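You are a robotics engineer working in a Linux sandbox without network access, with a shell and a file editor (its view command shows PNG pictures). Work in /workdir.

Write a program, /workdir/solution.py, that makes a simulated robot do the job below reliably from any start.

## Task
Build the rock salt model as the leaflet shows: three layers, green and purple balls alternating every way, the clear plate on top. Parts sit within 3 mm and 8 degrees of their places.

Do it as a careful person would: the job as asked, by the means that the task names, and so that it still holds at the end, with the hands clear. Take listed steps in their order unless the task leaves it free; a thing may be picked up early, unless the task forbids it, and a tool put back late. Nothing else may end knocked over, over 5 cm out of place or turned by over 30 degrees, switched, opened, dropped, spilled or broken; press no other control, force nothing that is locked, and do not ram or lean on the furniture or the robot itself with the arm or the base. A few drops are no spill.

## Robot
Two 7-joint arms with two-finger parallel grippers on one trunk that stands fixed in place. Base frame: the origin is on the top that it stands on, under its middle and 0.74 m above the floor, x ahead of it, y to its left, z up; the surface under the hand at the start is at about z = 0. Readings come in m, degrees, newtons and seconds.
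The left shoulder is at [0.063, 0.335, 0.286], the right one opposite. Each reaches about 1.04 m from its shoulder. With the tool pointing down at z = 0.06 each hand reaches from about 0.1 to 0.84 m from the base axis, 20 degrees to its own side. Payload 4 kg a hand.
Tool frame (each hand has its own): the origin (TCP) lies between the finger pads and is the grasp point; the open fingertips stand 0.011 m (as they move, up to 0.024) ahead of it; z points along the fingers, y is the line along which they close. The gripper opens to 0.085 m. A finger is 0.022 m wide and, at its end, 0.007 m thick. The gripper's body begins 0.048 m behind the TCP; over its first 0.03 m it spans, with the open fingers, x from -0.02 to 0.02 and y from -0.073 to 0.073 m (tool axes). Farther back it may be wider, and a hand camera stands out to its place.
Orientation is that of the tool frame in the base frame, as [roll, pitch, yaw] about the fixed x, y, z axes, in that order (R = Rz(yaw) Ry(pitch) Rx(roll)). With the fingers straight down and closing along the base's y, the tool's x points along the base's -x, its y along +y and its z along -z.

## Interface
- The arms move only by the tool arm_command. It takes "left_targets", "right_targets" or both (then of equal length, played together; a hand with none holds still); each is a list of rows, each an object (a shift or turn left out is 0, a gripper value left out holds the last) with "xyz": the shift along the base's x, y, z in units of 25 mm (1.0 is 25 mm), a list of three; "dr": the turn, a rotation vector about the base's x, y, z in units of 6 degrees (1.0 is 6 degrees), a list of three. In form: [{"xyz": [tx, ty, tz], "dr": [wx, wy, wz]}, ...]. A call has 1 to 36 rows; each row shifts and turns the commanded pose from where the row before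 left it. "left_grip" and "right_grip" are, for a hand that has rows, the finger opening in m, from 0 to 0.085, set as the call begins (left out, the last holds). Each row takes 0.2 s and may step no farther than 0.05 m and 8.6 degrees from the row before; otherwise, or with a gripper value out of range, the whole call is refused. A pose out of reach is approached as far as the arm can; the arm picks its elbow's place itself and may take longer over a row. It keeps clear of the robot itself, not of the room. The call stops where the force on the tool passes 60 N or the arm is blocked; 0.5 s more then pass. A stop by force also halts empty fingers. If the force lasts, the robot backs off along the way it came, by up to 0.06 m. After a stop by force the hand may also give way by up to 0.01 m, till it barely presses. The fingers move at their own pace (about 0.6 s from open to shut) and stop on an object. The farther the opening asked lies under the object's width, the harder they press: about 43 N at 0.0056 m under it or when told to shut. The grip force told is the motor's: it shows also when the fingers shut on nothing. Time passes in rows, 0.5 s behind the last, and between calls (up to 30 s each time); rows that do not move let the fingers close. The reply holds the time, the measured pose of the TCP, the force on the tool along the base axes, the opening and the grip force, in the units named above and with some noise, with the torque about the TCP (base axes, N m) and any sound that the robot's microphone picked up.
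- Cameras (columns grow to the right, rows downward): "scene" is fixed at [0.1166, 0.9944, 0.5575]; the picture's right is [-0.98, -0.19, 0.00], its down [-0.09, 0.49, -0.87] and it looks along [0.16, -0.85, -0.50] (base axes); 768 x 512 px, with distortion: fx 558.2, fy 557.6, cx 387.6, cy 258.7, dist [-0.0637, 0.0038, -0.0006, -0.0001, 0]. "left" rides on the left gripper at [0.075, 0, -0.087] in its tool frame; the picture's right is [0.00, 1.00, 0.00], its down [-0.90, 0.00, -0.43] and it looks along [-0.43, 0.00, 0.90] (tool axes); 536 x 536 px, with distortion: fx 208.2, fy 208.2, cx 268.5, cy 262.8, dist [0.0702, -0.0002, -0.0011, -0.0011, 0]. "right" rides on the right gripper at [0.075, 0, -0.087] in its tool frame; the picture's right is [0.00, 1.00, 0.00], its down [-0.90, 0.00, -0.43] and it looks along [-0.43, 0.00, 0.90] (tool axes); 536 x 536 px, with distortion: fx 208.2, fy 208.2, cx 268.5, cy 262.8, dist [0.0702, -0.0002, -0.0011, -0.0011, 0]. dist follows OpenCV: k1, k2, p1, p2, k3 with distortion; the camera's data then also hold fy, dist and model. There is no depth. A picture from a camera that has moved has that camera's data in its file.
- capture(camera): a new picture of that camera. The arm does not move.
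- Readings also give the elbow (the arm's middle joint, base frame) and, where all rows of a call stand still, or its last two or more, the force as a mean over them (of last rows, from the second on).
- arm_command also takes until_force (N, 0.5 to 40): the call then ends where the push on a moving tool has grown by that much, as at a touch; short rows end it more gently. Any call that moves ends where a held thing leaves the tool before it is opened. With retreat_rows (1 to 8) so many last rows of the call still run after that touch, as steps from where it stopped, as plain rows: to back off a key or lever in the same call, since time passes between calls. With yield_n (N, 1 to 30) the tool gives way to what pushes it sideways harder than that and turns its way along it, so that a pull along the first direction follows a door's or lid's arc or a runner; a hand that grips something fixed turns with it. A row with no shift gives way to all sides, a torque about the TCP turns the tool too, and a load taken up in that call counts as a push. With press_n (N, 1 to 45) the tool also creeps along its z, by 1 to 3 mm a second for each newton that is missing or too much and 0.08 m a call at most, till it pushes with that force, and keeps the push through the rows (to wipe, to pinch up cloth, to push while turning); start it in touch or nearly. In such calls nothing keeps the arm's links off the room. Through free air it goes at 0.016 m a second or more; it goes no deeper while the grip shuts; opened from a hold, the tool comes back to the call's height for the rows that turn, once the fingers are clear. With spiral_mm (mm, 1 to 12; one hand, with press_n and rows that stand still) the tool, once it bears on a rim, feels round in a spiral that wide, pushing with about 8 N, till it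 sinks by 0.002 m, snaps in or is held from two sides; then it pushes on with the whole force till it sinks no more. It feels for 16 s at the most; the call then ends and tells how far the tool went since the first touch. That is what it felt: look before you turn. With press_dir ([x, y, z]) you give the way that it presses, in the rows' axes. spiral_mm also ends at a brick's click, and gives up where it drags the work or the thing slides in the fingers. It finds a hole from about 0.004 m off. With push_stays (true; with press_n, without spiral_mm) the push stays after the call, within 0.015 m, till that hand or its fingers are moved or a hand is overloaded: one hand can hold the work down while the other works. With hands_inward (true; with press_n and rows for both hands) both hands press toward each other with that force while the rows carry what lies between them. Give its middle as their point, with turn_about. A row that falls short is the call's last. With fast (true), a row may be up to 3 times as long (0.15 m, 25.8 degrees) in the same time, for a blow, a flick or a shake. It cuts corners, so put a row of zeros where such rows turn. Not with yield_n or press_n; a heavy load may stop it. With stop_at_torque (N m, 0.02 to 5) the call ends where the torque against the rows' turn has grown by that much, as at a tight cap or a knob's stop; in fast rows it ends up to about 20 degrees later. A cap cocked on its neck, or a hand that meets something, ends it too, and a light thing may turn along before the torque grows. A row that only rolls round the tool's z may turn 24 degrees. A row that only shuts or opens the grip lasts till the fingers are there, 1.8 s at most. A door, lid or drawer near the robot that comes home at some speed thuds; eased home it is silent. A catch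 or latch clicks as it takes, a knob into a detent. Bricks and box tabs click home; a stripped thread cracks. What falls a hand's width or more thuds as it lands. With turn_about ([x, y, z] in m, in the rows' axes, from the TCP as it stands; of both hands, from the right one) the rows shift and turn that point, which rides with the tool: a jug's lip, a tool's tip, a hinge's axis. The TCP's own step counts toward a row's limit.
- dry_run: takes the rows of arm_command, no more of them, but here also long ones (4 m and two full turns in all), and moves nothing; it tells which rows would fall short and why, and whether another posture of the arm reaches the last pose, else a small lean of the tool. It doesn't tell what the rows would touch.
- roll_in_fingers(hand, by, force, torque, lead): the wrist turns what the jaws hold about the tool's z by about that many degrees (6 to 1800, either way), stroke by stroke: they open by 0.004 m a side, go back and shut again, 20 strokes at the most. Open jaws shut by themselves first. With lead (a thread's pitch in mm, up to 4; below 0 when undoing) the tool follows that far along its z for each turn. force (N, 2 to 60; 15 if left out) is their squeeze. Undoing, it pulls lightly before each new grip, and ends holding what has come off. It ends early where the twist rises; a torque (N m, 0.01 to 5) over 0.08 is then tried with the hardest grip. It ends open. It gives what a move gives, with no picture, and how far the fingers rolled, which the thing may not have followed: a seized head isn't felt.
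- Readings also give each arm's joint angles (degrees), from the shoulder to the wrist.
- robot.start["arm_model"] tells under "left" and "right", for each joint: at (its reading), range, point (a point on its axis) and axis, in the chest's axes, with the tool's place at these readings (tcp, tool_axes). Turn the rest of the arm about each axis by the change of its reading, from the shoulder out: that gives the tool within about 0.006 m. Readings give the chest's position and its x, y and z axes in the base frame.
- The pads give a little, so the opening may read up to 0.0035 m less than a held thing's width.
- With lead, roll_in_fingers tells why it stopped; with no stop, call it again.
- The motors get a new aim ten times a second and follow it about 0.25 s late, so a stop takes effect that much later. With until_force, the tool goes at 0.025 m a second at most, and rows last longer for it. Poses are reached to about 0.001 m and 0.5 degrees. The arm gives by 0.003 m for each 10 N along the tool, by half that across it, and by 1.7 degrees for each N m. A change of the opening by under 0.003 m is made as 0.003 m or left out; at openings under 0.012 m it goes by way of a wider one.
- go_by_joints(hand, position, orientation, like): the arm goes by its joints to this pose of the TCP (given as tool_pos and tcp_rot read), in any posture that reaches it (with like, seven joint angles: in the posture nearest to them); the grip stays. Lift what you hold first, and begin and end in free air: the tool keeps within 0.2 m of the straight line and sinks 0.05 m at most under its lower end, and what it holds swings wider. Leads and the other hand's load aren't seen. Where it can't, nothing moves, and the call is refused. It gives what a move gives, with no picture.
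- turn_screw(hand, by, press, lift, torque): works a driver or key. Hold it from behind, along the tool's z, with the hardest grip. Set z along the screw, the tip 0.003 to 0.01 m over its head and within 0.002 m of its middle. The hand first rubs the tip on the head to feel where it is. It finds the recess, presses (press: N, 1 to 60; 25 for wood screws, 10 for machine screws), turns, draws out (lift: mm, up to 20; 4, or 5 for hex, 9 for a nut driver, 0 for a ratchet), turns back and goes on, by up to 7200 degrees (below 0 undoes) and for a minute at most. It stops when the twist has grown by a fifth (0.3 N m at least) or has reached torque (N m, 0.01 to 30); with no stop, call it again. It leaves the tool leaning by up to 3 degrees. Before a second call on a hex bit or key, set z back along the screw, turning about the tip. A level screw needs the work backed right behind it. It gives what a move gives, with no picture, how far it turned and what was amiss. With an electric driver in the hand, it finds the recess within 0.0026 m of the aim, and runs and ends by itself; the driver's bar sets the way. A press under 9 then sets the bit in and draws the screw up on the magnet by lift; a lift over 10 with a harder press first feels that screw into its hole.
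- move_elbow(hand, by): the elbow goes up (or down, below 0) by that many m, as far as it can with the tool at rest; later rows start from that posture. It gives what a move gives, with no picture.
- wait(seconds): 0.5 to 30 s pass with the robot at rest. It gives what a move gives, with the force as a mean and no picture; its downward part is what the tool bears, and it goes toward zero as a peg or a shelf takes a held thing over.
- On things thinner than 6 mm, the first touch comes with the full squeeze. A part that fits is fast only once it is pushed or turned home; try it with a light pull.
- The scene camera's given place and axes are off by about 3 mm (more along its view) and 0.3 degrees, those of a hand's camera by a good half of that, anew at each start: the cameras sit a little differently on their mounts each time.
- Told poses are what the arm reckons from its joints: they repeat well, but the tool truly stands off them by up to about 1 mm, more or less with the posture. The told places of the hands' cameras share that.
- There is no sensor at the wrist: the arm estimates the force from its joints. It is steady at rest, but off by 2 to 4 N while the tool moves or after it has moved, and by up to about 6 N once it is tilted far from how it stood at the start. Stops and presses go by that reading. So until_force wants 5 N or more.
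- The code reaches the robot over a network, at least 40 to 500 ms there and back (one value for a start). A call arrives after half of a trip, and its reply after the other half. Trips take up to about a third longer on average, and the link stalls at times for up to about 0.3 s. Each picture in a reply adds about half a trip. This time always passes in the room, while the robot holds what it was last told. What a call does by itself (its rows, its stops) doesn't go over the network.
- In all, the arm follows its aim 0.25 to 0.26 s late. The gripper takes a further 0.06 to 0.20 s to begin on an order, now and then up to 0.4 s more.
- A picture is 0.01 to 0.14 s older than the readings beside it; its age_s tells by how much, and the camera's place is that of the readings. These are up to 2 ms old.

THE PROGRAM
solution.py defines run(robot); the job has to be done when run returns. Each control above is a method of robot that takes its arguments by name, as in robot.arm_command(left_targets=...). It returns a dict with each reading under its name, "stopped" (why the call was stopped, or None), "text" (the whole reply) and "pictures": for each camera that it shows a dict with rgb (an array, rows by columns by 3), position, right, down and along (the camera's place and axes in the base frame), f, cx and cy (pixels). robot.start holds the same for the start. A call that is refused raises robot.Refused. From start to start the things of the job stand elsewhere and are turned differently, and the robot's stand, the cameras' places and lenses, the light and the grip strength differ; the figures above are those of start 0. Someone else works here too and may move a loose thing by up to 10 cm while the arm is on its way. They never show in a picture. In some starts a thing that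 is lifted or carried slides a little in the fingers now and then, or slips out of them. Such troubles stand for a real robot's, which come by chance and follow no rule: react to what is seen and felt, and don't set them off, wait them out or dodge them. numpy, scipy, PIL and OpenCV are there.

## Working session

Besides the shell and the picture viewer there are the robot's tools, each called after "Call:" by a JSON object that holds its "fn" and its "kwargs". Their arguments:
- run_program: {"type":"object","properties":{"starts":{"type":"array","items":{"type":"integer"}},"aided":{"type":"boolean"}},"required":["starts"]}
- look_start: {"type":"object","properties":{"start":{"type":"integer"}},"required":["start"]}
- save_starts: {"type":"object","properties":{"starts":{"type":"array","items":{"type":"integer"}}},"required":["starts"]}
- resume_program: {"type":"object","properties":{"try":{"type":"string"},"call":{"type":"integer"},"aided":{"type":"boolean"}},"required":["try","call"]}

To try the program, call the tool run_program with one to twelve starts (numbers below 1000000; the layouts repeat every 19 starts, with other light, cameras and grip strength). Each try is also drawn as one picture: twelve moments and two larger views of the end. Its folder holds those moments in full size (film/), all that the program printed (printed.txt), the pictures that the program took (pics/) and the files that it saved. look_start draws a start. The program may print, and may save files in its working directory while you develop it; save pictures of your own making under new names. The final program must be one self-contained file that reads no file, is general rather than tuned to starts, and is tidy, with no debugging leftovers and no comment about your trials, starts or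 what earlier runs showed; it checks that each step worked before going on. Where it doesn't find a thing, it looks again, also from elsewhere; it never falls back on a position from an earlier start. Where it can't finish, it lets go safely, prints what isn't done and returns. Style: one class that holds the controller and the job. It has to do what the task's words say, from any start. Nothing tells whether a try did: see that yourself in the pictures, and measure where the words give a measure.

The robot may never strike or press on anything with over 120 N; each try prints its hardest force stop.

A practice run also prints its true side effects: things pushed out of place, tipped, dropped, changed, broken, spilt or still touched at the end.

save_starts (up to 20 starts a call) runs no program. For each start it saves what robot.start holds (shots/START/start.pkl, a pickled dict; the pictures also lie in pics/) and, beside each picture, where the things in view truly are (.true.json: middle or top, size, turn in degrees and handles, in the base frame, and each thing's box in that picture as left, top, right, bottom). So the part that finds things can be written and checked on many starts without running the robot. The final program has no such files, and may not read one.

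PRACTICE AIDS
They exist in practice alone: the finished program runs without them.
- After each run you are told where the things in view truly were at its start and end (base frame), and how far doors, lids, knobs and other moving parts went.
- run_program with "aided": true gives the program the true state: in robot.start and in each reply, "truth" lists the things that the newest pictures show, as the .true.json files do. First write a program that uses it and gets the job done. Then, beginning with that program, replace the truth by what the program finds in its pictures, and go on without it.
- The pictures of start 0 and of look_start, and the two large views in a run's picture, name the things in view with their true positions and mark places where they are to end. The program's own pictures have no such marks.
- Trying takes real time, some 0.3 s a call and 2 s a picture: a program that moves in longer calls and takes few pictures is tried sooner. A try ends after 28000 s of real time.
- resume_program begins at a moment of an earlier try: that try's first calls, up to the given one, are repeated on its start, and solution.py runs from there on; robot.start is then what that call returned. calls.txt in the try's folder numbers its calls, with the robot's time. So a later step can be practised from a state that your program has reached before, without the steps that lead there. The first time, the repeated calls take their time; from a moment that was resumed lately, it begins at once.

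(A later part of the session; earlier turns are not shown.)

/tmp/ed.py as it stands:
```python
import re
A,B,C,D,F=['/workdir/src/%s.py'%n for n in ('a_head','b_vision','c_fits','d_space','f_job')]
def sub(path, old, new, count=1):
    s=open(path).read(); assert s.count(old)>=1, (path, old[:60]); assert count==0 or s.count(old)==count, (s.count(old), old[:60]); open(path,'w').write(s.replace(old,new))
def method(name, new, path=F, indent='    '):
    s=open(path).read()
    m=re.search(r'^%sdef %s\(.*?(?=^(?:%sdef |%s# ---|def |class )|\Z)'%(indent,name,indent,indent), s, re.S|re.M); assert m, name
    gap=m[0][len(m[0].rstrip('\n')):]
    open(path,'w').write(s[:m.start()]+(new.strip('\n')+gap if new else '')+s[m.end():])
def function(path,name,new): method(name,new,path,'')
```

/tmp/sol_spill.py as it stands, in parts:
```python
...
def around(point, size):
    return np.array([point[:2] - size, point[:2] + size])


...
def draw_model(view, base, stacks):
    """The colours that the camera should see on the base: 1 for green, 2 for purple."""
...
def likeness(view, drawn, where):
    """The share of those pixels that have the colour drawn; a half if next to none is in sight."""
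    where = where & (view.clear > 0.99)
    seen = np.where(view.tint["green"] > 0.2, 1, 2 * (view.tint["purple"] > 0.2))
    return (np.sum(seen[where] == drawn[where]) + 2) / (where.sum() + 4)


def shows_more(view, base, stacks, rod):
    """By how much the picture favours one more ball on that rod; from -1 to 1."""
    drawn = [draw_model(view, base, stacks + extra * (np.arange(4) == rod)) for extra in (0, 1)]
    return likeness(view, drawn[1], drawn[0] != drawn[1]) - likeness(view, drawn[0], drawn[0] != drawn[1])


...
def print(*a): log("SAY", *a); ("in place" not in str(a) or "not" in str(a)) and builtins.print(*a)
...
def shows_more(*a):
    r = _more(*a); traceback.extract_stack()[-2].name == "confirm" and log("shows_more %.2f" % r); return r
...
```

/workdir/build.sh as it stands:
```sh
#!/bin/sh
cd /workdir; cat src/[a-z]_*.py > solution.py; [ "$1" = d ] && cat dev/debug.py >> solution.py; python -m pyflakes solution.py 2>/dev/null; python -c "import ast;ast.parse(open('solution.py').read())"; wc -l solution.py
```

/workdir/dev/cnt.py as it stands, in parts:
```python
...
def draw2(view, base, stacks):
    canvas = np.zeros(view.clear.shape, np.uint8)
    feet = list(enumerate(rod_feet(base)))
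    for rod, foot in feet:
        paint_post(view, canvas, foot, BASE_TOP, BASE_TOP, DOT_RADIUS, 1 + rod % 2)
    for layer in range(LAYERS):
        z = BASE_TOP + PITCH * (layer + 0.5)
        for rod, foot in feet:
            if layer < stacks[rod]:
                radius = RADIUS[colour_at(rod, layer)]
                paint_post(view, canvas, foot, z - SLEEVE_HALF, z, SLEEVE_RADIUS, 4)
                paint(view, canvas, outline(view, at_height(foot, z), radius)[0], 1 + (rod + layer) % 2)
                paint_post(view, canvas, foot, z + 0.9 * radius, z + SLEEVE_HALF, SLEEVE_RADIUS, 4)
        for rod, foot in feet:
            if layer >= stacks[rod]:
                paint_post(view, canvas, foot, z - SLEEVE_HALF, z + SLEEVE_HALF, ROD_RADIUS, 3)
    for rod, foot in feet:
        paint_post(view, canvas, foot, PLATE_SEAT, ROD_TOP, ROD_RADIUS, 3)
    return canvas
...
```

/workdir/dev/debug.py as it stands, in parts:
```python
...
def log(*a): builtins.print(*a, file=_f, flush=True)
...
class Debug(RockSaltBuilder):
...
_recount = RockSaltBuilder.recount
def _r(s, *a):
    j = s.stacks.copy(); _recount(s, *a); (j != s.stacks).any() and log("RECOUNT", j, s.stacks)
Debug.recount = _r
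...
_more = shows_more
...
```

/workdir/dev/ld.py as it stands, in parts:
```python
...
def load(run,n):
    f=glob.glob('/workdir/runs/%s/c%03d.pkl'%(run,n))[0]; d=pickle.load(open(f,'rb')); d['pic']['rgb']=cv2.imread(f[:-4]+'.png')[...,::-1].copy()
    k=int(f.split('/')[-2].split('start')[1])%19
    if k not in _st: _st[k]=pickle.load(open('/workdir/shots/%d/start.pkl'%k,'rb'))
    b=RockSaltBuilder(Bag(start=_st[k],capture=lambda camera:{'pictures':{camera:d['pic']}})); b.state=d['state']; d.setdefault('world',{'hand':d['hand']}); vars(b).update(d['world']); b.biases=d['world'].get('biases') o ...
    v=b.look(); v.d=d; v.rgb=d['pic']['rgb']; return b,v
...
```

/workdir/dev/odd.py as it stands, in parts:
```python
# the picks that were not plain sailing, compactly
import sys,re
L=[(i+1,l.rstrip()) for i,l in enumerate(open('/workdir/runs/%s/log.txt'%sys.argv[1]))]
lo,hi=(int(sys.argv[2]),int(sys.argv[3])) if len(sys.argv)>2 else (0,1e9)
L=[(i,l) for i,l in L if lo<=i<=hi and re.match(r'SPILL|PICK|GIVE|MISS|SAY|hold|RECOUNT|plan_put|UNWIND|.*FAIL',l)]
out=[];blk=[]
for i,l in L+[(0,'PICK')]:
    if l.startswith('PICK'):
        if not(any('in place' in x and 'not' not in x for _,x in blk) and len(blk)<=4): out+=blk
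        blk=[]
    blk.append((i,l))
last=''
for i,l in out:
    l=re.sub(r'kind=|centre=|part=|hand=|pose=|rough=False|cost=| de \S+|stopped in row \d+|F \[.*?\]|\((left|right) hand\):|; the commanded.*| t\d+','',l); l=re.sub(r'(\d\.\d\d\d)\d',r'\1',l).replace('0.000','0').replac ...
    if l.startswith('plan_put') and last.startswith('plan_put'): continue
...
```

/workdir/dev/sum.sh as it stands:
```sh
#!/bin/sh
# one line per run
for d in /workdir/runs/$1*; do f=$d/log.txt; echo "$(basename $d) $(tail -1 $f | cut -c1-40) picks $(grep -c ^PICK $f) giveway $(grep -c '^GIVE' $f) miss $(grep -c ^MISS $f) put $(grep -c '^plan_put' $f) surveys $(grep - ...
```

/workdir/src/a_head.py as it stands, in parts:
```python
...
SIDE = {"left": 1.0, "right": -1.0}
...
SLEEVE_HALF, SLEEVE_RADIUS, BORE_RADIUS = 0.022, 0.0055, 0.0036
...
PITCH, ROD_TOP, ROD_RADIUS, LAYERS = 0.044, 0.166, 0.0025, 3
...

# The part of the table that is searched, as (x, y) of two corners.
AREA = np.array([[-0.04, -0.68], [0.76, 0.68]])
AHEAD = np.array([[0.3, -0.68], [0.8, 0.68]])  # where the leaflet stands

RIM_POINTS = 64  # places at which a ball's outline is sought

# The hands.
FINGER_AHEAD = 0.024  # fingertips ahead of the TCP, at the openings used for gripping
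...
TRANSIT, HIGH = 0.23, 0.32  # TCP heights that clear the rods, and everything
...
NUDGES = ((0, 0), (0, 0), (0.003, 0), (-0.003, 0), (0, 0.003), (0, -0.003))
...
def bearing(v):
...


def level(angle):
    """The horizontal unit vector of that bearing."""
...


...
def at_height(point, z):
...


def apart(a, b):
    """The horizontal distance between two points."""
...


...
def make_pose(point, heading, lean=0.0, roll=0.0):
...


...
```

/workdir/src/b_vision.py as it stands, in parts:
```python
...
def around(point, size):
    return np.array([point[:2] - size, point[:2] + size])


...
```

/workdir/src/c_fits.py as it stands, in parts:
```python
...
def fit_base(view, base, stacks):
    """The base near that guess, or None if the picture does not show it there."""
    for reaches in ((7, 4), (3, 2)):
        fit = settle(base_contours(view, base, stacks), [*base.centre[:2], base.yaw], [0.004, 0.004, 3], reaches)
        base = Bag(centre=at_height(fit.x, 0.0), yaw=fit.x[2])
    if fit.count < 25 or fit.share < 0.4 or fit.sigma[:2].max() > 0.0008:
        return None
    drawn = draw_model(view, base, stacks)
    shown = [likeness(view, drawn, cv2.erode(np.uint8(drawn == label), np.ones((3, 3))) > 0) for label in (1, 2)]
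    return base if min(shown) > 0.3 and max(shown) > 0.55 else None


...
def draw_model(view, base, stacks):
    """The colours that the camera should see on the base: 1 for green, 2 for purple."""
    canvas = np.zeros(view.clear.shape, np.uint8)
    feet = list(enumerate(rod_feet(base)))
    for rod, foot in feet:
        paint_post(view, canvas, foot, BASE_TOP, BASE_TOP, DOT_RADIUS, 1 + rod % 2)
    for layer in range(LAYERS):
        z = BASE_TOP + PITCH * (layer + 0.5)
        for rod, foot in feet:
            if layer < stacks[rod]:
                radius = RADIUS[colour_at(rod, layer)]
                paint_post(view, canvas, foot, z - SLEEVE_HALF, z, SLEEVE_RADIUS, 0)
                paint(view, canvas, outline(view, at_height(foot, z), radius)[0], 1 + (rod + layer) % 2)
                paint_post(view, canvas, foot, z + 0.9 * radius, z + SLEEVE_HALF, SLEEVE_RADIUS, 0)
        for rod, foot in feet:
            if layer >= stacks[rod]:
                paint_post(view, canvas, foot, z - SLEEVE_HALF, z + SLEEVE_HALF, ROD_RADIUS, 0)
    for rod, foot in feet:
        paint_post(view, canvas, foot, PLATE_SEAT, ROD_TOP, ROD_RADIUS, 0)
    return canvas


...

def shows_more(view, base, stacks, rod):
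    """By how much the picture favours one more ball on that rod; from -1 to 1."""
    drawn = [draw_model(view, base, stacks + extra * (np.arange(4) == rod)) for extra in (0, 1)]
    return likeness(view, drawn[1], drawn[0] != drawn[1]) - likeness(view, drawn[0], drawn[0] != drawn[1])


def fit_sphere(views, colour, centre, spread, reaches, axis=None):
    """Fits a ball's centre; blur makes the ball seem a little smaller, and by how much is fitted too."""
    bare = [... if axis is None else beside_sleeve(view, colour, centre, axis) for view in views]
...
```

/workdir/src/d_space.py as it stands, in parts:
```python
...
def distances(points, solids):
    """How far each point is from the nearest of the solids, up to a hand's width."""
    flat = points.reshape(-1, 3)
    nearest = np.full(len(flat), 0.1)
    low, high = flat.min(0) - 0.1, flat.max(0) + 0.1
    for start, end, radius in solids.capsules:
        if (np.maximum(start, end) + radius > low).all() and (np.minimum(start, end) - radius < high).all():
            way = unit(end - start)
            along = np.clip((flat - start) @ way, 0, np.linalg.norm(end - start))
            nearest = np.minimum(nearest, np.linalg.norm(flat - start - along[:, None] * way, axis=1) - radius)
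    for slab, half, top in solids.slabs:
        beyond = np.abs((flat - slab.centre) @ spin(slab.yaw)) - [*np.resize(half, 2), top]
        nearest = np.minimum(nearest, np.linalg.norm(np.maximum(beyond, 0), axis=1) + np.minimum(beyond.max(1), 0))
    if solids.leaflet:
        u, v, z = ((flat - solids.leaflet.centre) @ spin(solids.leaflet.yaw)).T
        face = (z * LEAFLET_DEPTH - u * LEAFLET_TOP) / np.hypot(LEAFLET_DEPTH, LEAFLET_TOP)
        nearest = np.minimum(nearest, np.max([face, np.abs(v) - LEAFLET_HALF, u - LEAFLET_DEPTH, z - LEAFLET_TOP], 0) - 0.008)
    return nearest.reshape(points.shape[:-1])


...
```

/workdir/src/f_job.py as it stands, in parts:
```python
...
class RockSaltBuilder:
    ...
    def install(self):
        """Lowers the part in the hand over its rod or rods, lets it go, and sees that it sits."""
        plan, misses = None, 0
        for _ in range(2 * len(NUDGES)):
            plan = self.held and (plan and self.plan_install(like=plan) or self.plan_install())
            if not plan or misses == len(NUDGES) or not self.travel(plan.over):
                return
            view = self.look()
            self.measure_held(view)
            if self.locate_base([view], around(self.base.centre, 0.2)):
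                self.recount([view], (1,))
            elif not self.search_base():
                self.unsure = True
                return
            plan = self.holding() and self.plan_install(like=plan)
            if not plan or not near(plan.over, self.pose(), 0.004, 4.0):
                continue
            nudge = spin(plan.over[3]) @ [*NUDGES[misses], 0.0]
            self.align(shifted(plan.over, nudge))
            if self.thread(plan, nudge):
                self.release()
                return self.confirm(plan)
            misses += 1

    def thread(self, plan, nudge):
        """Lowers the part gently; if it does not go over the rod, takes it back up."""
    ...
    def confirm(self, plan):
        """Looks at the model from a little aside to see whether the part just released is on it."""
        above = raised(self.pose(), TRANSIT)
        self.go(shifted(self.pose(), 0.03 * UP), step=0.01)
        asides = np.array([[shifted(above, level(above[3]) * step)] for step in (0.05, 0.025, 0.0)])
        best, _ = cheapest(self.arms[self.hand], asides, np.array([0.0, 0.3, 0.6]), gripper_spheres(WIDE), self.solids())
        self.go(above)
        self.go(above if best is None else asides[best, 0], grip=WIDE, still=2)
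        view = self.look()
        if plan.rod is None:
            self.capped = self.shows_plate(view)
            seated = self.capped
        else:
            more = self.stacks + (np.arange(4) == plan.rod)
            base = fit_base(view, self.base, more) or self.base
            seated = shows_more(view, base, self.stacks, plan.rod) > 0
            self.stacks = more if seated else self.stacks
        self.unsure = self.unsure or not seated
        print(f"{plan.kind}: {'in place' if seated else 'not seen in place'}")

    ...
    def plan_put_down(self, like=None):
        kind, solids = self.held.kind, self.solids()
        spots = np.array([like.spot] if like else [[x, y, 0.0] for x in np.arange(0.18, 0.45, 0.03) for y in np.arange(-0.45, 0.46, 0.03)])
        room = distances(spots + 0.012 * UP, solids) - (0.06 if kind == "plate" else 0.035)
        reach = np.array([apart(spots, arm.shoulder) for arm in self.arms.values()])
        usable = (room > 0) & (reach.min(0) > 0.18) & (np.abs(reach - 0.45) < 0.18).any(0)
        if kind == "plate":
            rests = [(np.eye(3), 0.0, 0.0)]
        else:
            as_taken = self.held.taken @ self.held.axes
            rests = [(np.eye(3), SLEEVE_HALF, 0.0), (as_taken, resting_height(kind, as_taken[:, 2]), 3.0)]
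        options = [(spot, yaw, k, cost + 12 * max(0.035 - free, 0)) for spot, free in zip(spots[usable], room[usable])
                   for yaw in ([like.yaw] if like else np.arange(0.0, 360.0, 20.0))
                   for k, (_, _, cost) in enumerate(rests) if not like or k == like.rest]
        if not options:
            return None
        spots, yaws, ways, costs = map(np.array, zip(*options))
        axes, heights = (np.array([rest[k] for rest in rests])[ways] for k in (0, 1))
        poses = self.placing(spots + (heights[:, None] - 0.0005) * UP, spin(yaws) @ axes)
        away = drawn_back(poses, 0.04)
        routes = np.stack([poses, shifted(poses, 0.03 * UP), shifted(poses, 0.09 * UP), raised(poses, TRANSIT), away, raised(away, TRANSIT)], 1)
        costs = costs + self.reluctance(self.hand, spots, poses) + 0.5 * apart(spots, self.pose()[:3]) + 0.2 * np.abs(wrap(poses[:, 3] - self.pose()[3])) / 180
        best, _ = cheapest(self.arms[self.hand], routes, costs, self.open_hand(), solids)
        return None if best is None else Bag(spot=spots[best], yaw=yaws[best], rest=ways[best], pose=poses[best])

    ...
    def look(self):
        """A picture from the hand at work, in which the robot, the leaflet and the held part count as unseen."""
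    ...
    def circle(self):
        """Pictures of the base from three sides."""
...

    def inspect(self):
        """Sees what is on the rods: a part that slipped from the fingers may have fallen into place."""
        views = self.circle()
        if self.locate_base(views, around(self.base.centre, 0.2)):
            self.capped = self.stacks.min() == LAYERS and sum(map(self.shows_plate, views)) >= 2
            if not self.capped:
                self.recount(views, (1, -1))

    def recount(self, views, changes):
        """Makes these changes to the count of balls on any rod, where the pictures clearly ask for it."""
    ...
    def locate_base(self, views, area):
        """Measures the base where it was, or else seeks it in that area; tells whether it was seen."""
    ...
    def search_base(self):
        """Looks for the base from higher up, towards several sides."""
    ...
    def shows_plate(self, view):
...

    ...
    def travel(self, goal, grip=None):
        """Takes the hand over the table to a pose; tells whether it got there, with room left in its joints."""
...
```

```bash
cd /workdir && cat > dev/cnt2.py <<'E'
import pickle,numpy as np,cv2,collections
R=pickle.load(open('/tmp/cnt.pkl','rb'))
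K=np.ones((3,3),np.uint8); X=cv2.getStructuringElement(cv2.MORPH_CROSS,(3,3))
def old(r):
    t,f=(np.where(x>2,0,x) for x in (r['t'],r['f'])); w=(t!=f)&r['clear']
    return (np.sum(r['seen'][w]==t[w])-np.sum(r['seen'][w]==f[w]))/(w.sum()+4)
def mk(k,prior,rods=True,sleeve=False):
    def new(r):
        t,f=r['t'],r['f']
        if not rods: t,f=(np.where(x==3,0,x).astype(np.uint8) for x in (t,f))
        t,f=(np.where(x==4,3 if sleeve else 0,x).astype(np.uint8) for x in (t,f))
        w=(t!=f)&r['clear']&(t!=3)&(f!=3)
        if k is not None: w&=(cv2.erode(t,k)==cv2.dilate(t,k))&(cv2.erode(f,k)==cv2.dilate(f,k))
        return (np.sum(r['seen'][w]==t[w])-np.sum(r['seen'][w]==f[w]))/(w.sum()+prior)
    return new
def grp(r): return (r['tag'] if r['tag']!='pick' else 'pick%.2f'%(np.floor(r['off']/0.06)*0.06), int(r['layer']>0), r['ch'])
for name,fn in (('old',old),('cross20',mk(X,20)),('K20',mk(K,20)),('K20 norod',mk(K,20,False))):
    G=collections.defaultdict(list)
    for r in R: G[grp(r)].append(fn(r))
    print(name)
    for g in sorted(G):
        if g[0] in('pick0.00','pick0.24') or g[0]=='pick0.06': continue
        v=np.array(G[g]); print('  ',g,len(v),np.round(np.percentile(v,[0,2,10,50]),2))
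E
python dev/cnt2.py | awk '{printf "%s%s", $0, (NR%2?"   |":"\n")}' | cut -c1-150
```

```text
old   |   ('circle', 0, -1) 168 [-0.16  0.06  0.23  0.69]
   ('circle', 0, 1) 108 [-0.18 -0.12 -0.04  0.3 ]   |   ('circle', 1, -1) 162 [0.48 0.58 0.68 0.83]
   ('circle', 1, 1) 330 [0.44 0.6  0.76 0.87]   |   ('confirm', 0, -1) 297 [0.06 0.37 0.5  0.85]
   ('confirm', 0, 1) 179 [-0.16 -0.1  -0.01  0.16]   |   ('confirm', 1, -1) 480 [0.38 0.54 0.68 0.84]
   ('confirm', 1, 1) 600 [-0.28  0.49  0.77  0.97]   |   ('install', 0, -1) 300 [-0.4   0.07  0.4   0.79]
   ('install', 0, 1) 300 [-0.28 -0.16 -0.04  0.2 ]   |   ('install', 1, -1) 501 [-0.88  0.    0.    0.81]
   ('install', 1, 1) 635 [0.   0.   0.   0.81]   |   ('pick0.12', 0, -1) 64 [0.43 0.48 0.57 0.86]
   ('pick0.12', 0, 1) 92 [-0.35 -0.17  0.    0.22]   |   ('pick0.12', 1, -1) 85 [-0.2  -0.07  0.    0.8 ]
   ('pick0.12', 1, 1) 95 [0.   0.   0.58 0.92]   |   ('pick0.18', 0, -1) 71 [-0.74 -0.68  0.49  0.78]
   ('pick0.18', 0, 1) 80 [-0.1  -0.04  0.    0.35]   |   ('pick0.18', 1, -1) 106 [-0.5  -0.25  0.    0.83]
   ('pick0.18', 1, 1) 130 [0.   0.   0.   0.93]   |cross20
   ('circle', 0, -1) 168 [-0.24 -0.07  0.    0.72]   |   ('circle', 0, 1) 108 [-0.39 -0.04  0.    0.23]
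   ('circle', 1, -1) 162 [0.57 0.59 0.69 0.9 ]   |   ('circle', 1, 1) 330 [0.35 0.49 0.67 0.83]
   ('confirm', 0, -1) 297 [-0.23  0.04  0.2   0.76]   |   ('confirm', 0, 1) 179 [-0.05  0.05  0.19  0.38]
   ('confirm', 1, -1) 480 [0.41 0.55 0.65 0.81]   |   ('confirm', 1, 1) 600 [-0.39  0.35  0.69  0.85]
   ('install', 0, -1) 300 [-0.27 -0.08  0.12  0.68]   |   ('install', 0, 1) 300 [-0.26 -0.07  0.07  0.26]
   ('install', 1, -1) 501 [-0.55  0.    0.    0.8 ]   |   ('install', 1, 1) 635 [0.   0.   0.   0.76]
   ('pick0.12', 0, -1) 64 [0.31 0.34 0.44 0.78]   |   ('pick0.12', 0, 1) 92 [0.   0.02 0.32 0.65]
   ('pick0.12', 1, -1) 85 [-0.07 -0.01  0.    0.82]   |   ('pick0.12', 1, 1) 95 [0.   0.   0.54 0.87]
   ('pick0.18', 0, -1) 71 [-0.61 -0.05  0.31  0.73]   |   ('pick0.18', 0, 1) 80 [0.   0.   0.   0.53]
   ('pick0.18', 1, -1) 106 [-0.04  0.    0.    0.82]   |   ('pick0.18', 1, 1) 130 [0.   0.   0.   0.82]
K20   |   ('circle', 0, -1) 168 [-0.09  0.    0.    0.64]
   ('circle', 0, 1) 108 [-0.41  0.    0.    0.05]   |   ('circle', 1, -1) 162 [0.49 0.55 0.59 0.91]
   ('circle', 1, 1) 330 [0.25 0.41 0.58 0.8 ]   |   ('confirm', 0, -1) 297 [-0.17  0.    0.05  0.69]
   ('confirm', 0, 1) 179 [0.   0.   0.13 0.26]   |   ('confirm', 1, -1) 480 [0.29 0.45 0.59 0.78]
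   ('confirm', 1, 1) 600 [-0.42  0.3   0.62  0.83]   |   ('install', 0, -1) 300 [-0.09 -0.05  0.    0.55]
   ('install', 0, 1) 300 [-0.26 -0.02  0.    0.13]   |   ('install', 1, -1) 501 [-0.49  0.    0.    0.79]
   ('install', 1, 1) 635 [0.   0.   0.   0.71]   |   ('pick0.12', 0, -1) 64 [0.09 0.13 0.36 0.77]
   ('pick0.12', 0, 1) 92 [-0.09  0.05  0.2   0.64]   |   ('pick0.12', 1, -1) 85 [-0.08 -0.01  0.    0.83]
   ('pick0.12', 1, 1) 95 [0.   0.   0.49 0.85]   |   ('pick0.18', 0, -1) 71 [-0.55 -0.03  0.23  0.73]
   ('pick0.18', 0, 1) 80 [0.   0.   0.   0.47]   |   ('pick0.18', 1, -1) 106 [0.   0.   0.   0.81]
   ('pick0.18', 1, 1) 130 [0.   0.   0.   0.78]   |K20 norod
   ('circle', 0, -1) 168 [-0.09  0.    0.    0.65]   |   ('circle', 0, 1) 108 [-0.41 -0.26 -0.23  0.05]
   ('circle', 1, -1) 162 [0.67 0.71 0.74 0.93]   |   ('circle', 1, 1) 330 [0.38 0.49 0.67 0.86]
   ('confirm', 0, -1) 297 [-0.12  0.05  0.29  0.72]   |   ('confirm', 0, 1) 179 [-0.27 -0.25 -0.2   0.23]
   ('confirm', 1, -1) 480 [0.59 0.66 0.74 0.87]   |   ('confirm', 1, 1) 600 [-0.36  0.5   0.67  0.89]
   ('install', 0, -1) 300 [-0.05  0.    0.09  0.56]   |   ('install', 0, 1) 300 [-0.35 -0.31 -0.27  0.08]
   ('install', 1, -1) 501 [-0.49  0.    0.    0.86]   |   ('install', 1, 1) 635 [0.  0.  0.  0.8]
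   ('pick0.12', 0, -1) 64 [0.33 0.37 0.54 0.84]   |   ('pick0.12', 0, 1) 92 [-0.35 -0.23 -0.15  0.17]
   ('pick0.12', 1, -1) 85 [-0.08 -0.01  0.    0.89]   |   ('pick0.12', 1, 1) 95 [0.   0.   0.57 0.9 ]
   ('pick0.18', 0, -1) 71 [-0.6  -0.03  0.33  0.79]   |   ('pick0.18', 0, 1) 80 [-0.21 -0.18 -0.    0.29]
   ('pick0.18', 1, -1) 106 [0.   0.   0.   0.89]   |   ('pick0.18', 1, 1) 130 [0.   0.   0.   0.85]
```

```bash
cd /workdir && cat > dev/t2.py <<'E'
exec(open('dev/cnt2.py').read().split('for name,fn')[0])
fn=mk(X,20); bad=sorted([r for r in R if fn(r)<-0.2],key=fn)
pal=np.array([[0,0,0],[0,255,0],[200,0,255],[90,90,90],[160,160,160]],np.uint8); rows=[]
for r in bad[:18]:
    print(r['run'],r['n'],r['tag'],'%.2f'%r['off'],r['rod'],r['ch'],r['layer'],'%.2f'%fn(r))
    ims=[cv2.resize((pal[r[k]]*(0.35+0.65*r['clear'][...,None])).astype(np.uint8),(150,150),interpolation=0) for k in('t','f','seen')]
    rows.append(np.pad(np.hstack(ims),((4,4),(8,8),(0,0)),constant_values=255))
while len(rows)%3: rows.append(rows[0]*0)
cv2.imwrite('/tmp/a.png',np.vstack([np.hstack(rows[i:i+3]) for i in range(0,len(rows),3)])[...,::-1])
E
python dev/t2.py
```

```text
008_start24 31 pick 0.19 0 -1 0 -0.61
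012_start50 76 install 0.09 3 -1 2 -0.55
008_start26 39 pick 0.24 0 -1 0 -0.44
013_start59 76 confirm 0.16 1 1 1 -0.39
016_start67 31 circle 0.07 2 1 0 -0.39
012_start50 77 install 0.09 3 -1 2 -0.33
008_start28 34 install 0.04 1 -1 0 -0.27
012_start48 34 install 0.11 2 1 0 -0.26
016_start67 32 circle 0.07 3 -1 0 -0.24
008_start30 36 confirm 0.10 3 -1 0 -0.23
```

View /tmp/a.png

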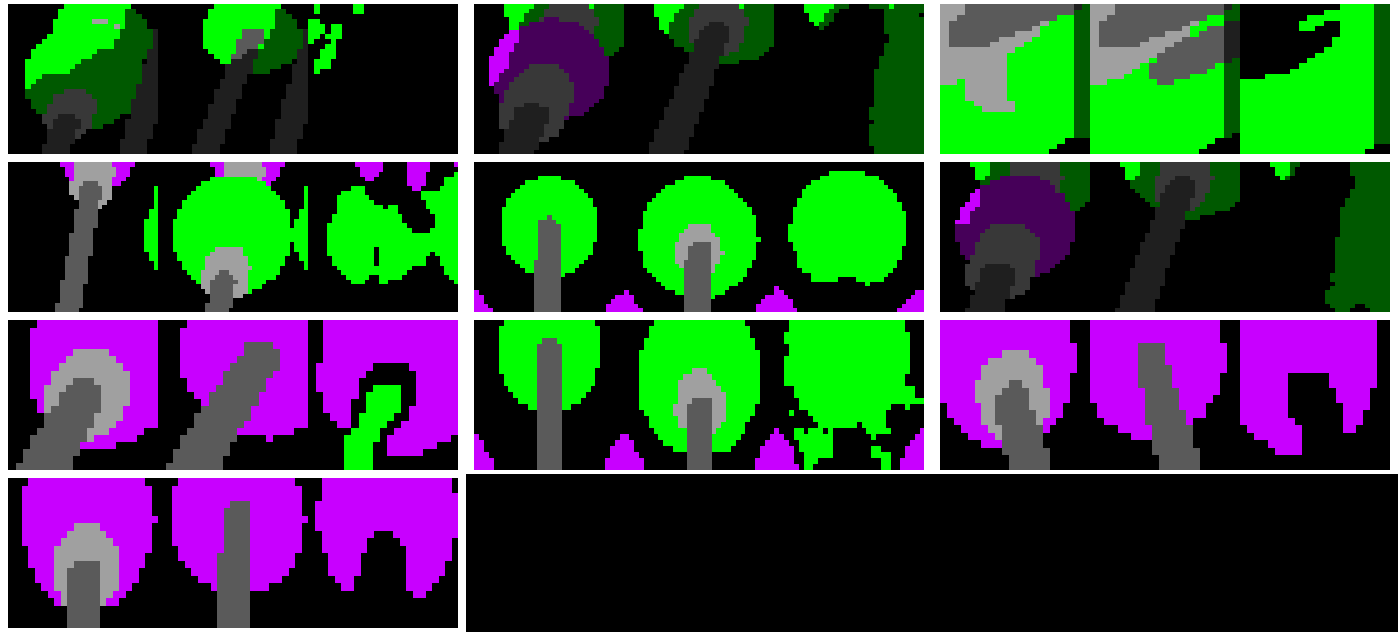

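```bash
cd /workdir && cp -r src /tmp/src_016 && cat > /tmp/e.py <<'E'
exec(open('/tmp/ed.py').read())
sub(A,'''# The part of the table that is searched, as (x, y) of two corners.
AREA = np.array([[-0.04, -0.68], [0.76, 0.68]])
AHEAD = np.array([[0.3, -0.68], [0.8, 0.68]])  # where the leaflet stands
''','''# Parts of the table, as (x, y) of two corners, and the wall that it stands against.
AREA = np.array([[-0.04, -0.68], [0.7, 0.68]])  # what is searched
AHEAD = np.array([[0.3, -0.68], [0.8, 0.68]])  # where the leaflet stands
INLAND = np.array([[0.18, -0.36], [0.45, 0.46]])  # where parts may be put down, well away from the edges
WALL = 0.7
''')
sub(D,'nearest = np.full(len(flat), 0.1)','nearest = np.minimum(WALL - flat[:, 0], 0.1)')
sub(B,'return np.array([point[:2] - size, point[:2] + size])','return np.clip(point[:2], AREA[0] + size / 2, AREA[1] - size / 2) + [[-size], [size]]') if 0 else None
sub(B,'return np.array([point[:2] - size, point[:2] + size])','return np.clip(np.clip(point[:2], *AREA) + [[-size], [size]], *AREA)')
sub(F,'[[x, y, 0.0] for x in np.arange(0.18, 0.45, 0.03) for y in np.arange(-0.45, 0.46, 0.03)])','list(product(*(np.arange(*ends, 0.03) for ends in INLAND.T), [0.0])))')
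sub(C,'"""The colours that the camera should see on the base: 1 for green, 2 for purple."""','"""The colours that the camera should see on the base: 1 for green, 2 for purple, 3 for a rod, which may mirror any."""')
sub(C,'z + SLEEVE_HALF, ROD_RADIUS, 0)','z + SLEEVE_HALF, ROD_RADIUS, 3)')
sub(C,'ROD_TOP, ROD_RADIUS, 0)','ROD_TOP, ROD_RADIUS, 3)')
function(C,'likeness','''def likeness(view, drawn, where, doubt=4):
    """The share of those pixels that have the colour drawn; nearer a half if no more than doubt are in sight."""
    where = where & (view.clear > 0.99)
    seen = np.where(view.tint["green"] > 0.2, 1, 2 * (view.tint["purple"] > 0.2))
    return (np.sum(seen[where] == drawn[where]) + doubt / 2) / (where.sum() + doubt)
''')
function(C,'shows_more','''def shows_more(view, base, stacks, rod):
    """By how much the picture favours one more ball on that rod; from -1 to 1."""
    fewer, more = (draw_model(view, base, stacks + extra * (np.arange(4) == rod)) for extra in (0, 1))
    telling, cross = fewer != more, cv2.getStructuringElement(cv2.MORPH_CROSS, (3, 3))
    for drawn in fewer, more:
        telling &= (drawn != 3) & (cv2.erode(drawn, cross) == cv2.dilate(drawn, cross))
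    return likeness(view, more, telling, 20) - likeness(view, fewer, telling, 20)
''')
sub(F,'''            if self.locate_base([view], around(self.base.centre, 0.2)):
                self.recount([view], (1,))
            elif not self.search_base():
                self.unsure = True
''','''            if not (self.locate_base([view], around(self.base.centre, 0.2)) or self.search_base()):
                self.unsure = True
''')
sub(F,'''            misses += 1
''','''            misses += 1
            self.unsure = self.unsure or misses == len(NUDGES)
''')
sub(F,'''            self.capped = self.shows_plate(view)
            seated = self.capped
''','''            seated = self.capped = self.shows_plate(view)
''')
sub(F,'''            seated = shows_more(view, base, self.stacks, plan.rod) > 0
            self.stacks = more if seated else self.stacks
''','''            evidence = shows_more(view, base, self.stacks, plan.rod)
            seated, self.stacks = evidence > 0.3, more if evidence > 0 else self.stacks
''')
method('circle','''    def circle(self, aside=0.0):
        """Pictures of the base from three sides, with the hand that far out from over its middle."""
        shoulder, views = self.arms[self.hand].shoulder, []
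        azimuth, reach = bearing(self.base.centre - shoulder), apart(self.base.centre, shoulder)
        above = at_height(shoulder + level(azimuth) * np.clip(reach, 0.25, 0.62 - aside), TRANSIT)
        for heading in azimuth + SIDE[self.hand] * np.array([-120.0, 0.0, 120.0]):
            self.travel(make_pose(above + aside * level(heading), heading))
            views.append(self.look())
        return views
''')
method('inspect','''    def inspect(self):
        """Sees what is on the rods: a part that slipped from the fingers may have fallen into place."""
        views = self.circle(0.08)
        if self.locate_base(views, around(self.base.centre, 0.2)):
            self.capped = self.stacks.min() == LAYERS and sum(map(self.shows_plate, views)) >= 2
            if not self.capped:
                self.recount(views)
''')
method('recount','''    def recount(self, views):
        """Counts one ball more or fewer on any rod, where the pictures clearly ask for it."""
        for rod, change in product(range(4), (1, -1)):
            other = self.stacks + change * (np.arange(4) == rod)
            if 0 <= other[rod] <= LAYERS:
                fewer = np.minimum(self.stacks, other)
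                if change * np.mean([shows_more(view, self.base, fewer, rod) for view in views]) > 0.15:
                    self.stacks = other
''')
E
python /tmp/e.py && cat > dev/t2.py <<'E'
exec(open('dev/cnt2.py').read().split('for name,fn')[0])
fn=mk(X,20); W={}
def st(run,n): return pickle.load(open('runs/%s/c%03d.pkl'%(run,n),'rb'))['world']['stacks']
v=collections.defaultdict(list)
for r in R:
    if r['tag']=='confirm' and r['ch']==-1 and st(r['run'],r['n'])[r['rod']]==r['layer']: v[int(r['layer']),int((r['rod']+r['layer'])%2)].append(fn(r))
for k in sorted(v): print(k,len(v[k]),np.round(np.percentile(v[k],[0,2,10,50]),2))
E
python dev/t2.py; python dev/odd.py 016_start68 | cut -c1-170 | head -90
```

```text
(0, 0) 60 [0.73 0.75 0.76 0.78]
(0, 1) 59 [0.17 0.17 0.17 0.23]
(1, 0) 60 [0.84 0.86 0.88 0.9 ]
(1, 1) 60 [0.59 0.62 0.66 0.74]
(2, 0) 45 [0.73 0.74 0.76 0.81]
(2, 1) 45 [0.47 0.47 0.53 0.65]
2 UNWIND [-48.0, 30.8, -81.0, 90.8, 30.5, 84.7, 145.2] [72.1, -4.2, 69.5, 105.7, 3.9, 75.9, 176.2]
12 UNWIND [19.3, 37.5, 98.3, 88.0, -37.1, 96.5, 41.2] [16.1, -0.4, 16.6, 104.7, -0.1, 75.6, -34.4]
50 PICK {{green [0.218 0.137 0.022] ax=[0. 0. 1.]} right [0.218 0.137 0.034 300.0 0 0] 0.049} [0 0 0 0]
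64 hold 0.032 0.030 {green [-0 0 0.011] ax=[ 0. 0. -1.]}
73  #49 r c 23 [0.309 0.186 0.124 137.2 0 -0.100] err [ 0.2 -0.5 51.5] [0.3 0. 0.2] w 0.023 J [ 56 43 -15 69 11 70 66] FAIL the held thing left the tool
74 SAY green: not held
82 SAY green: in place
119 PICK {{green [0.468 0.061 0.022] ax=[0. 0. 1.]} left [0.468 0.061 0.034 90.0 0 0] 0.052} [1 0 0 0]
133 hold 0.032 0.030 {green [-0 0 0.012] ax=[ 0. 0. -1.]}
136 SPILL [0.326 0.251 0.122 92.4 -30.0 0]
153 UNWIND [37.7, 24.7, 115.9, 106.0, -22.3, 85.8, -87.8] [37.8, -0.6, 38.2, 104.9, 0.3, 75.9, -169.8]
216 PICK {{purple [0.450 -0.038 0.022] ax=[0. 0. 1.]} left [0.450 -0.038 0.034 45.0 0 0] 0.084} [1 0 0 1]
230 hold 0.022 0.021 {purple [-0 0 0.012] ax=[-0. -0. -1.]}
234  #149 l m 26 [0.311 0.142 0.215 -132.6 -0.100 0.100] err [ 65.5 -86.4 6.1] [83.3 0.1 0.1] w 0.014 J [ 29 21 -16 98 6 62 2] FAIL the held thing left the tool
235 SAY purple: not held
343 PICK {{green [0.350 -0.258 0.022] ax=[0. 0. 1.]} left [0.350 -0.258 0.034 315.0 0 0] 0.209} [1 1 1 1]
357 hold 0.032 0.031 {green [0 -0 0.011] ax=[-0. -0.01 -1. ]}
360 SPILL [0.396 0.197 0.126 362.4 -30.0 0]
471 PICK {{purple [0.267 0.342 0.022] ax=[0. 0. 1.]} left [0.269 0.342 0.033 345.0 -10.0 0] 1.203} [1 1 2 2]
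485 hold 0.022 0.021 {purple [-0 -0 0.012] ax=[-0.17 0. -0.99]}
488 SPILL [0.343 0.235 0.087 92.4 -30.0 0]
529 PICK {{green [0.316 0.440 0.022] ax=[0. 0. 1.]} left [0.316 0.443 0.040 90.0 -10.0 0] 1.570} [1 1 2 2]
543 hold 0.032 0.030 {green [-0 -0 0.018] ax=[-0.18 -0.01 -0.98]}
553 plan_put_down {yaw=240 rest=0 [0.236 0.025 0.039 -120.0 -16.0 0.349]}
597 PICK {{purple [0.487 0.296 0.011] ax=[-0.96 0.17 0.24]} right [0.476 0.298 0.026 349.9 36.0 0] 4.649} [1 2 2 2]
612 hold 0.022 0.020 {purple [0 -0 0.018] ax=[-0.91 0.01 -0.42]}
616 plan_put_down {yaw=0 rest=1 [0.441 0.240 0.026 -4.1 27.8 -0.353]}
629 PICK {{purple [0.451 0.239 0.010] ax=[-1. 0.06 -0.05]} right [0.442 0.240 0.027 176.3 -28.0 0] 4.052} [1 2 2 2]
643 hold 0.022 0.020 {purple [-0 -0 0.018] ax=[ 0.87 -0.01 -0.49]}
645  #417 r m 6 [0.441 0.241 0.230 176.3 -28.6 0] err [ 0.1 -0.1 -1.5] [0. 0.1 0. ] w 0.014 J [65 50 -8 52 35 73 98] FAIL the held thing left the tool
646 SAY purple: not held
649 GIVE WAY
680 PICK {{purple [0.339 0.246 0.012] ax=[ 0.05 -0.93 0.35]} left [0.339 0.258 0.026 93.1 -44.0 0] 4.482} [1 2 2 2]
684 PICK {{purple [0.341 0.252 0.031] ax=[ 0.1 -0.96 0.25]} left [0.340 0.261 0.039 95.9 -44.0 0] 3.017} [1 2 2 2]
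694 GIVE WAY
695 PICK {{purple [0.341 0.253 0.031] ax=[ 0.07 -0.96 0.27]} left [0.341 0.260 0.041 94.2 -36.0 0] 3.784} [1 2 2 2]
709 GIVE WAY
710 PICK {{purple [0.341 0.254 0.023] ax=[ 0.06 -0.95 0.29]} left [0.340 0.262 0.032 93.8 -44.0 0] 4.944} [1 2 2 2]
714 PICK {{purple [0.342 0.246 0.023] ax=[ 0.08 -0.96 0.26]} left [0.341 0.259 0.036 95.0 -44.0 0] 4.902} [1 2 2 2]
724 GIVE WAY
725 PICK {{purple [0.341 0.253 0.031] ax=[ 0.05 -0.96 0.28]} left [0.341 0.260 0.041 93.1 -36.0 0] 5.203} [1 2 2 2]
739 GIVE WAY
740 PICK {{purple [0.462 0.265 0.011] ax=[-0.9 0.4 0.17]} left [0.462 0.265 0.029 336.3 0 0] 5.401} [1 2 2 2]
754 hold 0.022 0.020 {purple [-0 -0 0.018] ax=[ 0.94 0.01 -0.34]}
758 plan_put_down {yaw=240 rest=0 [0.428 -0.314 0.028 -120.0 70.4 -0.586]}
806 PICK {{green [0.472 0.350 0.016] ax=[-0.78 0.61 0.11]} left [0.467 0.354 0.029 142.0 -28.0 0] 3.519} [2 2 2 2]
821 hold 0.032 0.031 {green [0 -0 0.015] ax=[ 0.87 -0.03 -0.49]}
825 plan_put_down {yaw=240 rest=0 [0.456 -0.258 0.028 -120.0 60.9 2.0]}
872 PICK {{green [0.424 0.177 0.016] ax=[-0.97 0.08 0.22]} right [0.424 0.177 0.031 355.4 0 0] 4.883} [3 2 2 2]
886 hold 0.032 0.031 {green [-0 -0 0.015] ax=[ 1. 0.01 -0.04]}
889 SPILL [0.292 0.088 0.121 452.4 15.0 0]
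899 UNWIND [107.3, -31.2, 86.1, 95.0, 31.0, 87.7, -63.2] [24.1, -0.5, 24.3, 104.6, 0.2, 76.0, -39.9]
928 PICK {{green [0.265 -0.101 0.017] ax=[0.58 0.58 0.57]} left [0.265 -0.101 0.035 45.0 0 0] 3.871} [3 2 2 2]
942 hold 0.032 0.031 {green [-0 -0 0.019] ax=[ 0.86 -0. -0.5 ]}
946 plan_put_down {yaw=240 rest=0 [0.458 -0.255 0.031 -120.0 59.8 0.165]}
959 PICK {{green [0.449 -0.270 0.022] ax=[-0. 0. 1.]} right [0.449 -0.270 0.034 330.0 0 0] 0.510} [3 2 2 2]
974 hold 0.032 0.031 {green [-0 0 0.012] ax=[ 0. -0. -1.]}
978  #645 r m 13 [0.355 0.144 0.215 -42.8 0.200 0.100] err [ 71.8 -319.7 11.7] [ 9.9 -0.1 -0.4] w 0.024 J [ 38 18 19 102 -6 62 -49] FAIL the held thing left the tool
979 SAY green: not held
1013 PICK {{green [0.238 -0.118 0.016] ax=[-0.82 0.4 0.42]} left [0.238 -0.118 0.031 154.0 0 0] 2.557} [3 2 2 2]
1018 PICK {{green [0.238 -0.117 0.016] ax=[ 0.87 -0.49 -0.03]} left [0.232 -0.114 0.029 150.4 -28.0 0] 3.122} [3 2 2 2]
1032 hold 0.032 0.031 {green [-0 -0 0.015] ax=[ 0.88 0.03 -0.47]}
1036 plan_put_down {yaw=220 rest=0 [0.310 -0.231 0.028 -140.0 62.2 -1.6]}
1083 PICK {{purple [0.211 0.184 0.011] ax=[ 0.73 -0.61 0.3 ]} right [0.211 0.184 0.023 -39.8 0 0] 6.959} [3 2 3 2]
1089 PICK {{purple [0.210 0.184 0.011] ax=[ 0.8 -0.59 0.09]} right rough=True [0.207 0.187 0.023 315.0 0 0] 6.470} [3 2 3 2]
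1102 hold 0.045 0.021 {purple [0.004 0 0.013] ax=[ 0.99 -0.16 0.01]}
1106 plan_put_down {yaw=0 rest=1 [0.206 -0.026 0.023 -44.8 -0.100 0]}
1119 PICK {{purple [0.210 -0.029 0.011] ax=[ 0.81 -0.58 -0.02]} right [0.218 -0.034 0.027 -35.8 -28.0 0] 3.696} [3 2 3 2]
1134 hold 0.022 0.020 {purple [0 -0 0.019] ax=[ 0.88 -0.02 -0.48]}
1138 plan_put_down {yaw=120 rest=0 [0.458 0.195 0.030 120.0 61.1 1.4]}
1151 PICK {{purple [0.450 0.209 0.022] ax=[ 0. -0. 1.]} right [0.450 0.209 0.034 120.0 0 0] 0.155} [3 2 3 2]
1165 hold 0.022 0.020 {purple [0 -0 0.012] ax=[-0. -0. -1.]}
1183 SAY purple: in place
1190 UNWIND [160.4, -46.1, 79.7, 86.9, 46.2, 99.5, -55.5] [31.6, -0.8, 31.8, 105.1, 0.3, 75.5, 20.1]
1199 UNWIND [21.1, 42.7, 124.1, 105.8, -34.6, 99.8, -65.0] [32.1, -0.9, 31.8, 105.3, 0.8, 75.5, -170.6]
1246 PICK {{purple [0.339 0.246 0.012] ax=[ 0.05 -0.93 0.35]} left [0.339 0.258 0.026 93.1 -44.0 0] 8.266} [3 2 3 3]
1248 UNWIND [98.0, 28.7, 95.2, 116.4, -30.7, 69.4, -79.5] [43.8, -1.1, 43.7, 105.2, 0.7, 75.8, -89.4]
1252 PICK {{purple [0.342 0.246 0.023] ax=[ 0.09 -0.96 0.25]} left [0.340 0.259 0.036 95.3 -44.0 0] 6.336} [3 2 3 3]
1262 GIVE WAY
1263 PICK {{purple [0.341 0.252 0.031] ax=[ 0.06 -0.96 0.28]} left [0.341 0.259 0.041 93.5 -36.0 0] 6.595} [3 2 3 3]
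1277 hold 0.022 0.021 {purple [0 -0 0.018] ax=[ 0.94 0.01 -0.34]}
1281 plan_put_down {yaw=240 rest=0 [0.428 -0.315 0.027 -120.0 70.3 -0.605]}
1294 PICK {{purple [0.421 -0.330 0.023] ax=[-0. -0.01 1. ]} right [0.421 -0.330 0.035 330.0 0 0] 0.522} [3 2 3 3]
1310 hold 0.022 0.020 {purple [0 0 0.011] ax=[ 0.01 0.01 -1. ]}
1314  #882 r m 14 [0.309 0.145 0.214 -41.2 0.300 -0.300] err [ 74.6 -322.3 10. ] [ 7.8 -0. 0.2] w 0.014 J [ 70 17 57 110 -16 61 -40] FAIL the held thing left the tool
1315 SAY purple: not held
1323 UNWIND [155.5, -32.5, 73.1, 102.2, 31.0, 88.6, 14.0] [27.9, -0.7, 27.8, 104.9, 0.6, 75.9, 99.8]
1347 PICK {{purple [0.265 -0.172 0.011] ax=[-0.44 0.9 0.08]} right [0.262 -0.166 0.028 115.9 -20.0 0] 4.214} [3 2 3 3]
1362 hold 0.022 0.020 {purple [0 0 0.018] ax=[ 0.89 -0. -0.45]}
1366 plan_put_down {yaw=120 rest=0 [0.458 0.195 0.029 120.0 63.0 0.234]}
```

```bash
cd /workdir && cat > /tmp/e.py <<'E'
exec(open('/tmp/ed.py').read())
sub(F,'for step in (0.05, 0.025, 0.0)])','for step in (0.08, 0.05, 0.0)])')
sub(F,'np.array([0.0, 0.3, 0.6])','np.array([0.0, 0.3, 0.9])')
sub(F,'evidence > 0.3,','evidence > EVIDENT,')
sub(F,'for view in views]) > 0.15:','for view in views]) > EVIDENT:')
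sub(A,"RIM_POINTS = 64  # places at which a ball's outline is sought\n","RIM_POINTS = 64  # places at which a ball's outline is sought\nEVIDENT = 0.15  # by how much pictures must favour a count of balls for it to be trusted\n")
E
python /tmp/e.py; python dev/odd.py 016_start64 0 750 | cut -c1-170 | tail -42; cat runs/016_start64/printed.txt | tail -5
```

```text
80 PICK {{green [0.354 0.139 0.022] ax=[0. 0. 1.]} right [0.354 0.139 0.034 315.0 0 0] 0.013} [0 0 1 0]
94 hold 0.032 0.031 {green [-0 0 0.011] ax=[-0. 0.01 -1. ]}
97 SPILL [0.217 0.060 0.127 321.5 30.0 0]
108 UNWIND [160.7, -46.8, 78.8, 86.7, 46.7, 100.5, -55.8] [18.6, -0.7, 19.0, 104.9, 0.2, 75.5, 20.5]
245 PICK {{green [0.345 -0.082 0.022] ax=[0. 0. 1.]} right [0.345 -0.082 0.034 165.0 0 0] 0.258} [1 1 1 1]
258 hold 0.032 0.031 {green [0 -0 0.012] ax=[-0. 0.01 -1. ]}
261 SPILL [0.165 0.157 0.089 180.0 -30.0 0]
302 PICK {{green [0.360 0.434 0.022] ax=[0. 0. 1.]} left [0.360 0.434 0.037 75.0 0 0] 0.437} [1 1 1 1]
316 hold 0.032 0.031 {green [0 -0 0.015] ax=[-0. 0.01 -1. ]}
318  #208 l m 5 [0.360 0.435 0.230 75.3 -0.100 -0.300] err [ -0.1 -0.1 -68.8] [-0. 0.1 -0.2] w 0.024 J [-27 14 -8 122 2 44 -58] FAIL the held thing left the tool
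319 SAY green: not held
323 GIVE WAY
425 PICK {{green [0.222 0.433 0.034] ax=[0. 0. 1.]} left [0.226 0.431 0.045 330.0 -20.0 0] 1.599} [2 1 2 1]
430 PICK {{green [0.222 0.433 0.034] ax=[0. 0. 1.]} left [0.223 0.437 0.045 75.0 -20.0 0] 1.632} [2 1 2 1]
444 hold 0.032 0.031 {green [0 -0 0.012] ax=[-0.34 0.01 -0.94]}
448 plan_put_down {yaw=60 rest=0 [0.391 0.303 0.033 60.0 -19.9 -0.376]}
461 PICK {{green [0.390 0.300 0.021] ax=[ 0. -0. 1.]} left [0.390 0.300 0.033 60.0 0 0] 0.193} [2 1 2 1]
475 hold 0.032 0.031 {green [-0 -0 0.011] ax=[ 0. 0. -1.]}
478 SPILL [0.218 0.108 0.125 269.3 -30.0 0]
495 UNWIND [38.2, 24.9, 116.9, 106.3, -22.3, 85.6, -87.8] [37.2, -1.1, 37.5, 105.2, 0.6, 75.7, -169.9]
520 PICK {{green [0.398 0.398 0.019] ax=[-0.07 0.69 0.72]} left [0.398 0.402 0.030 95.9 -20.0 0] 1.924} [2 1 2 1]
535 hold 0.032 0.030 {green [-0 -0 0.015] ax=[ 0.85 -0. -0.53]}
539 plan_put_down {yaw=240 rest=0 [0.336 -0.348 0.030 -120.0 58.1 0.265]}
584 PICK {{green [-0.050 0.179 0.016] ax=[ 0.87 -0.06 0.5 ]} right [-0.050 0.179 0.028 -3.8 0 0] 3.171} [2 2 2 1]
586 UNWIND [133.8, 22.0, 112.8, 126.6, -11.8, 61.8, -73.7] [41.2, -1.4, 40.4, 105.3, 1.3, 75.6, -61.2]
601 hold 0.032 0.030 {green [-0 0 0.012] ax=[ 0.87 -0.01 -0.49]}
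605 plan_put_down {yaw=100 rest=0 [0.391 0.439 0.027 100.0 60.4 0.312]}
606  #405 r m 27 [0.391 0.439 0.230 100.0 60.4 0.312] err [-286.7 -206. 89. ] [-83.4 -48. 0.1] w 0.030 J [ 72 39 -43 59 38 90 -92] FAIL ['right hand out of reach, approac
612 plan_put_down {yaw=100 rest=0 [0.390 0.440 0.028 100.0 60.4 0.312]}
688 PICK {{purple [0.145 0.284 0.022] ax=[0. 0. 1.]} left [0.152 0.284 0.031 0 -36.0 0] 1.827} [2 2 2 3]
702 hold 0.022 0.020 {purple [-0 0 0.012] ax=[-0.59 0. -0.81]}
706 plan_put_down {yaw=300 rest=0 [0.393 0.413 0.030 -60.0 -35.9 -0.162]}
719 PICK {{purple [0.390 0.420 0.021] ax=[0. 0. 1.]} left [0.390 0.420 0.033 300.0 0 0] 0.182} [2 2 2 3]
733 hold 0.022 0.020 {purple [0 0 0.011] ax=[ 0. -0. -1.]}
736 SPILL [0.282 0.087 0.100 270.1 -30.0 0]
green: not held
green: not held
purple: not held
Not done: 11 of the 12 balls are on the rods, and the top plate is not.
```

```bash
cd /workdir && python - <<'E'
p='dev/debug.py'; s=open(p).read()
s=s.replace('''    j = s.stacks.copy(); _recount(s, *a);''','''    log("MARGINS", s.stacks, [(rod, ch, round(float(-ch * np.mean([_more(v, s.base, np.minimum(s.stacks, s.stacks + ch * (np.arange(4) == rod)), rod) for v in a[0]])), 2)) for rod in range(4) for ch in (1, -1) if 0 <= s.stacks[rod] + ch <= 3])
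    j = s.stacks.copy(); _recount(s, *a);''')
open(p,'w').write(s)
open('dev/count.py','w').write('''
# ---- practice harness: inspects the rods more often
_confirm = Debug.confirm
def _often(s, plan):
    _confirm(s, plan)
    if s.stacks.sum() in (1, 2, 3, 4, 7, 10) or s.capped: s.inspect()
Debug.confirm = _often
''')
E
./build.sh d && cat dev/count.py >> solution.py && python -m pyflakes solution.py | head; cat dev/sum.sh
```

```text
1636 solution.py
#!/bin/sh
# one line per run
for d in /workdir/runs/$1*; do f=$d/log.txt; echo "$(basename $d) $(tail -1 $f | cut -c1-40) picks $(grep -c ^PICK $f) giveway $(grep -c '^GIVE' $f) miss $(grep -c ^MISS $f) put $(grep -c '^plan_put' $f) surveys $(grep -c ^SURVEY $f) unseen $(grep -c UNSEEN $f) nobase $(grep -c '^base False' $f) lost $(grep -c 'not held' $f) minshow $(grep ^shows_more $f | awk '{print $2}' | sort -n | head -1)"; done
python3.13: No module named pyflakes
```

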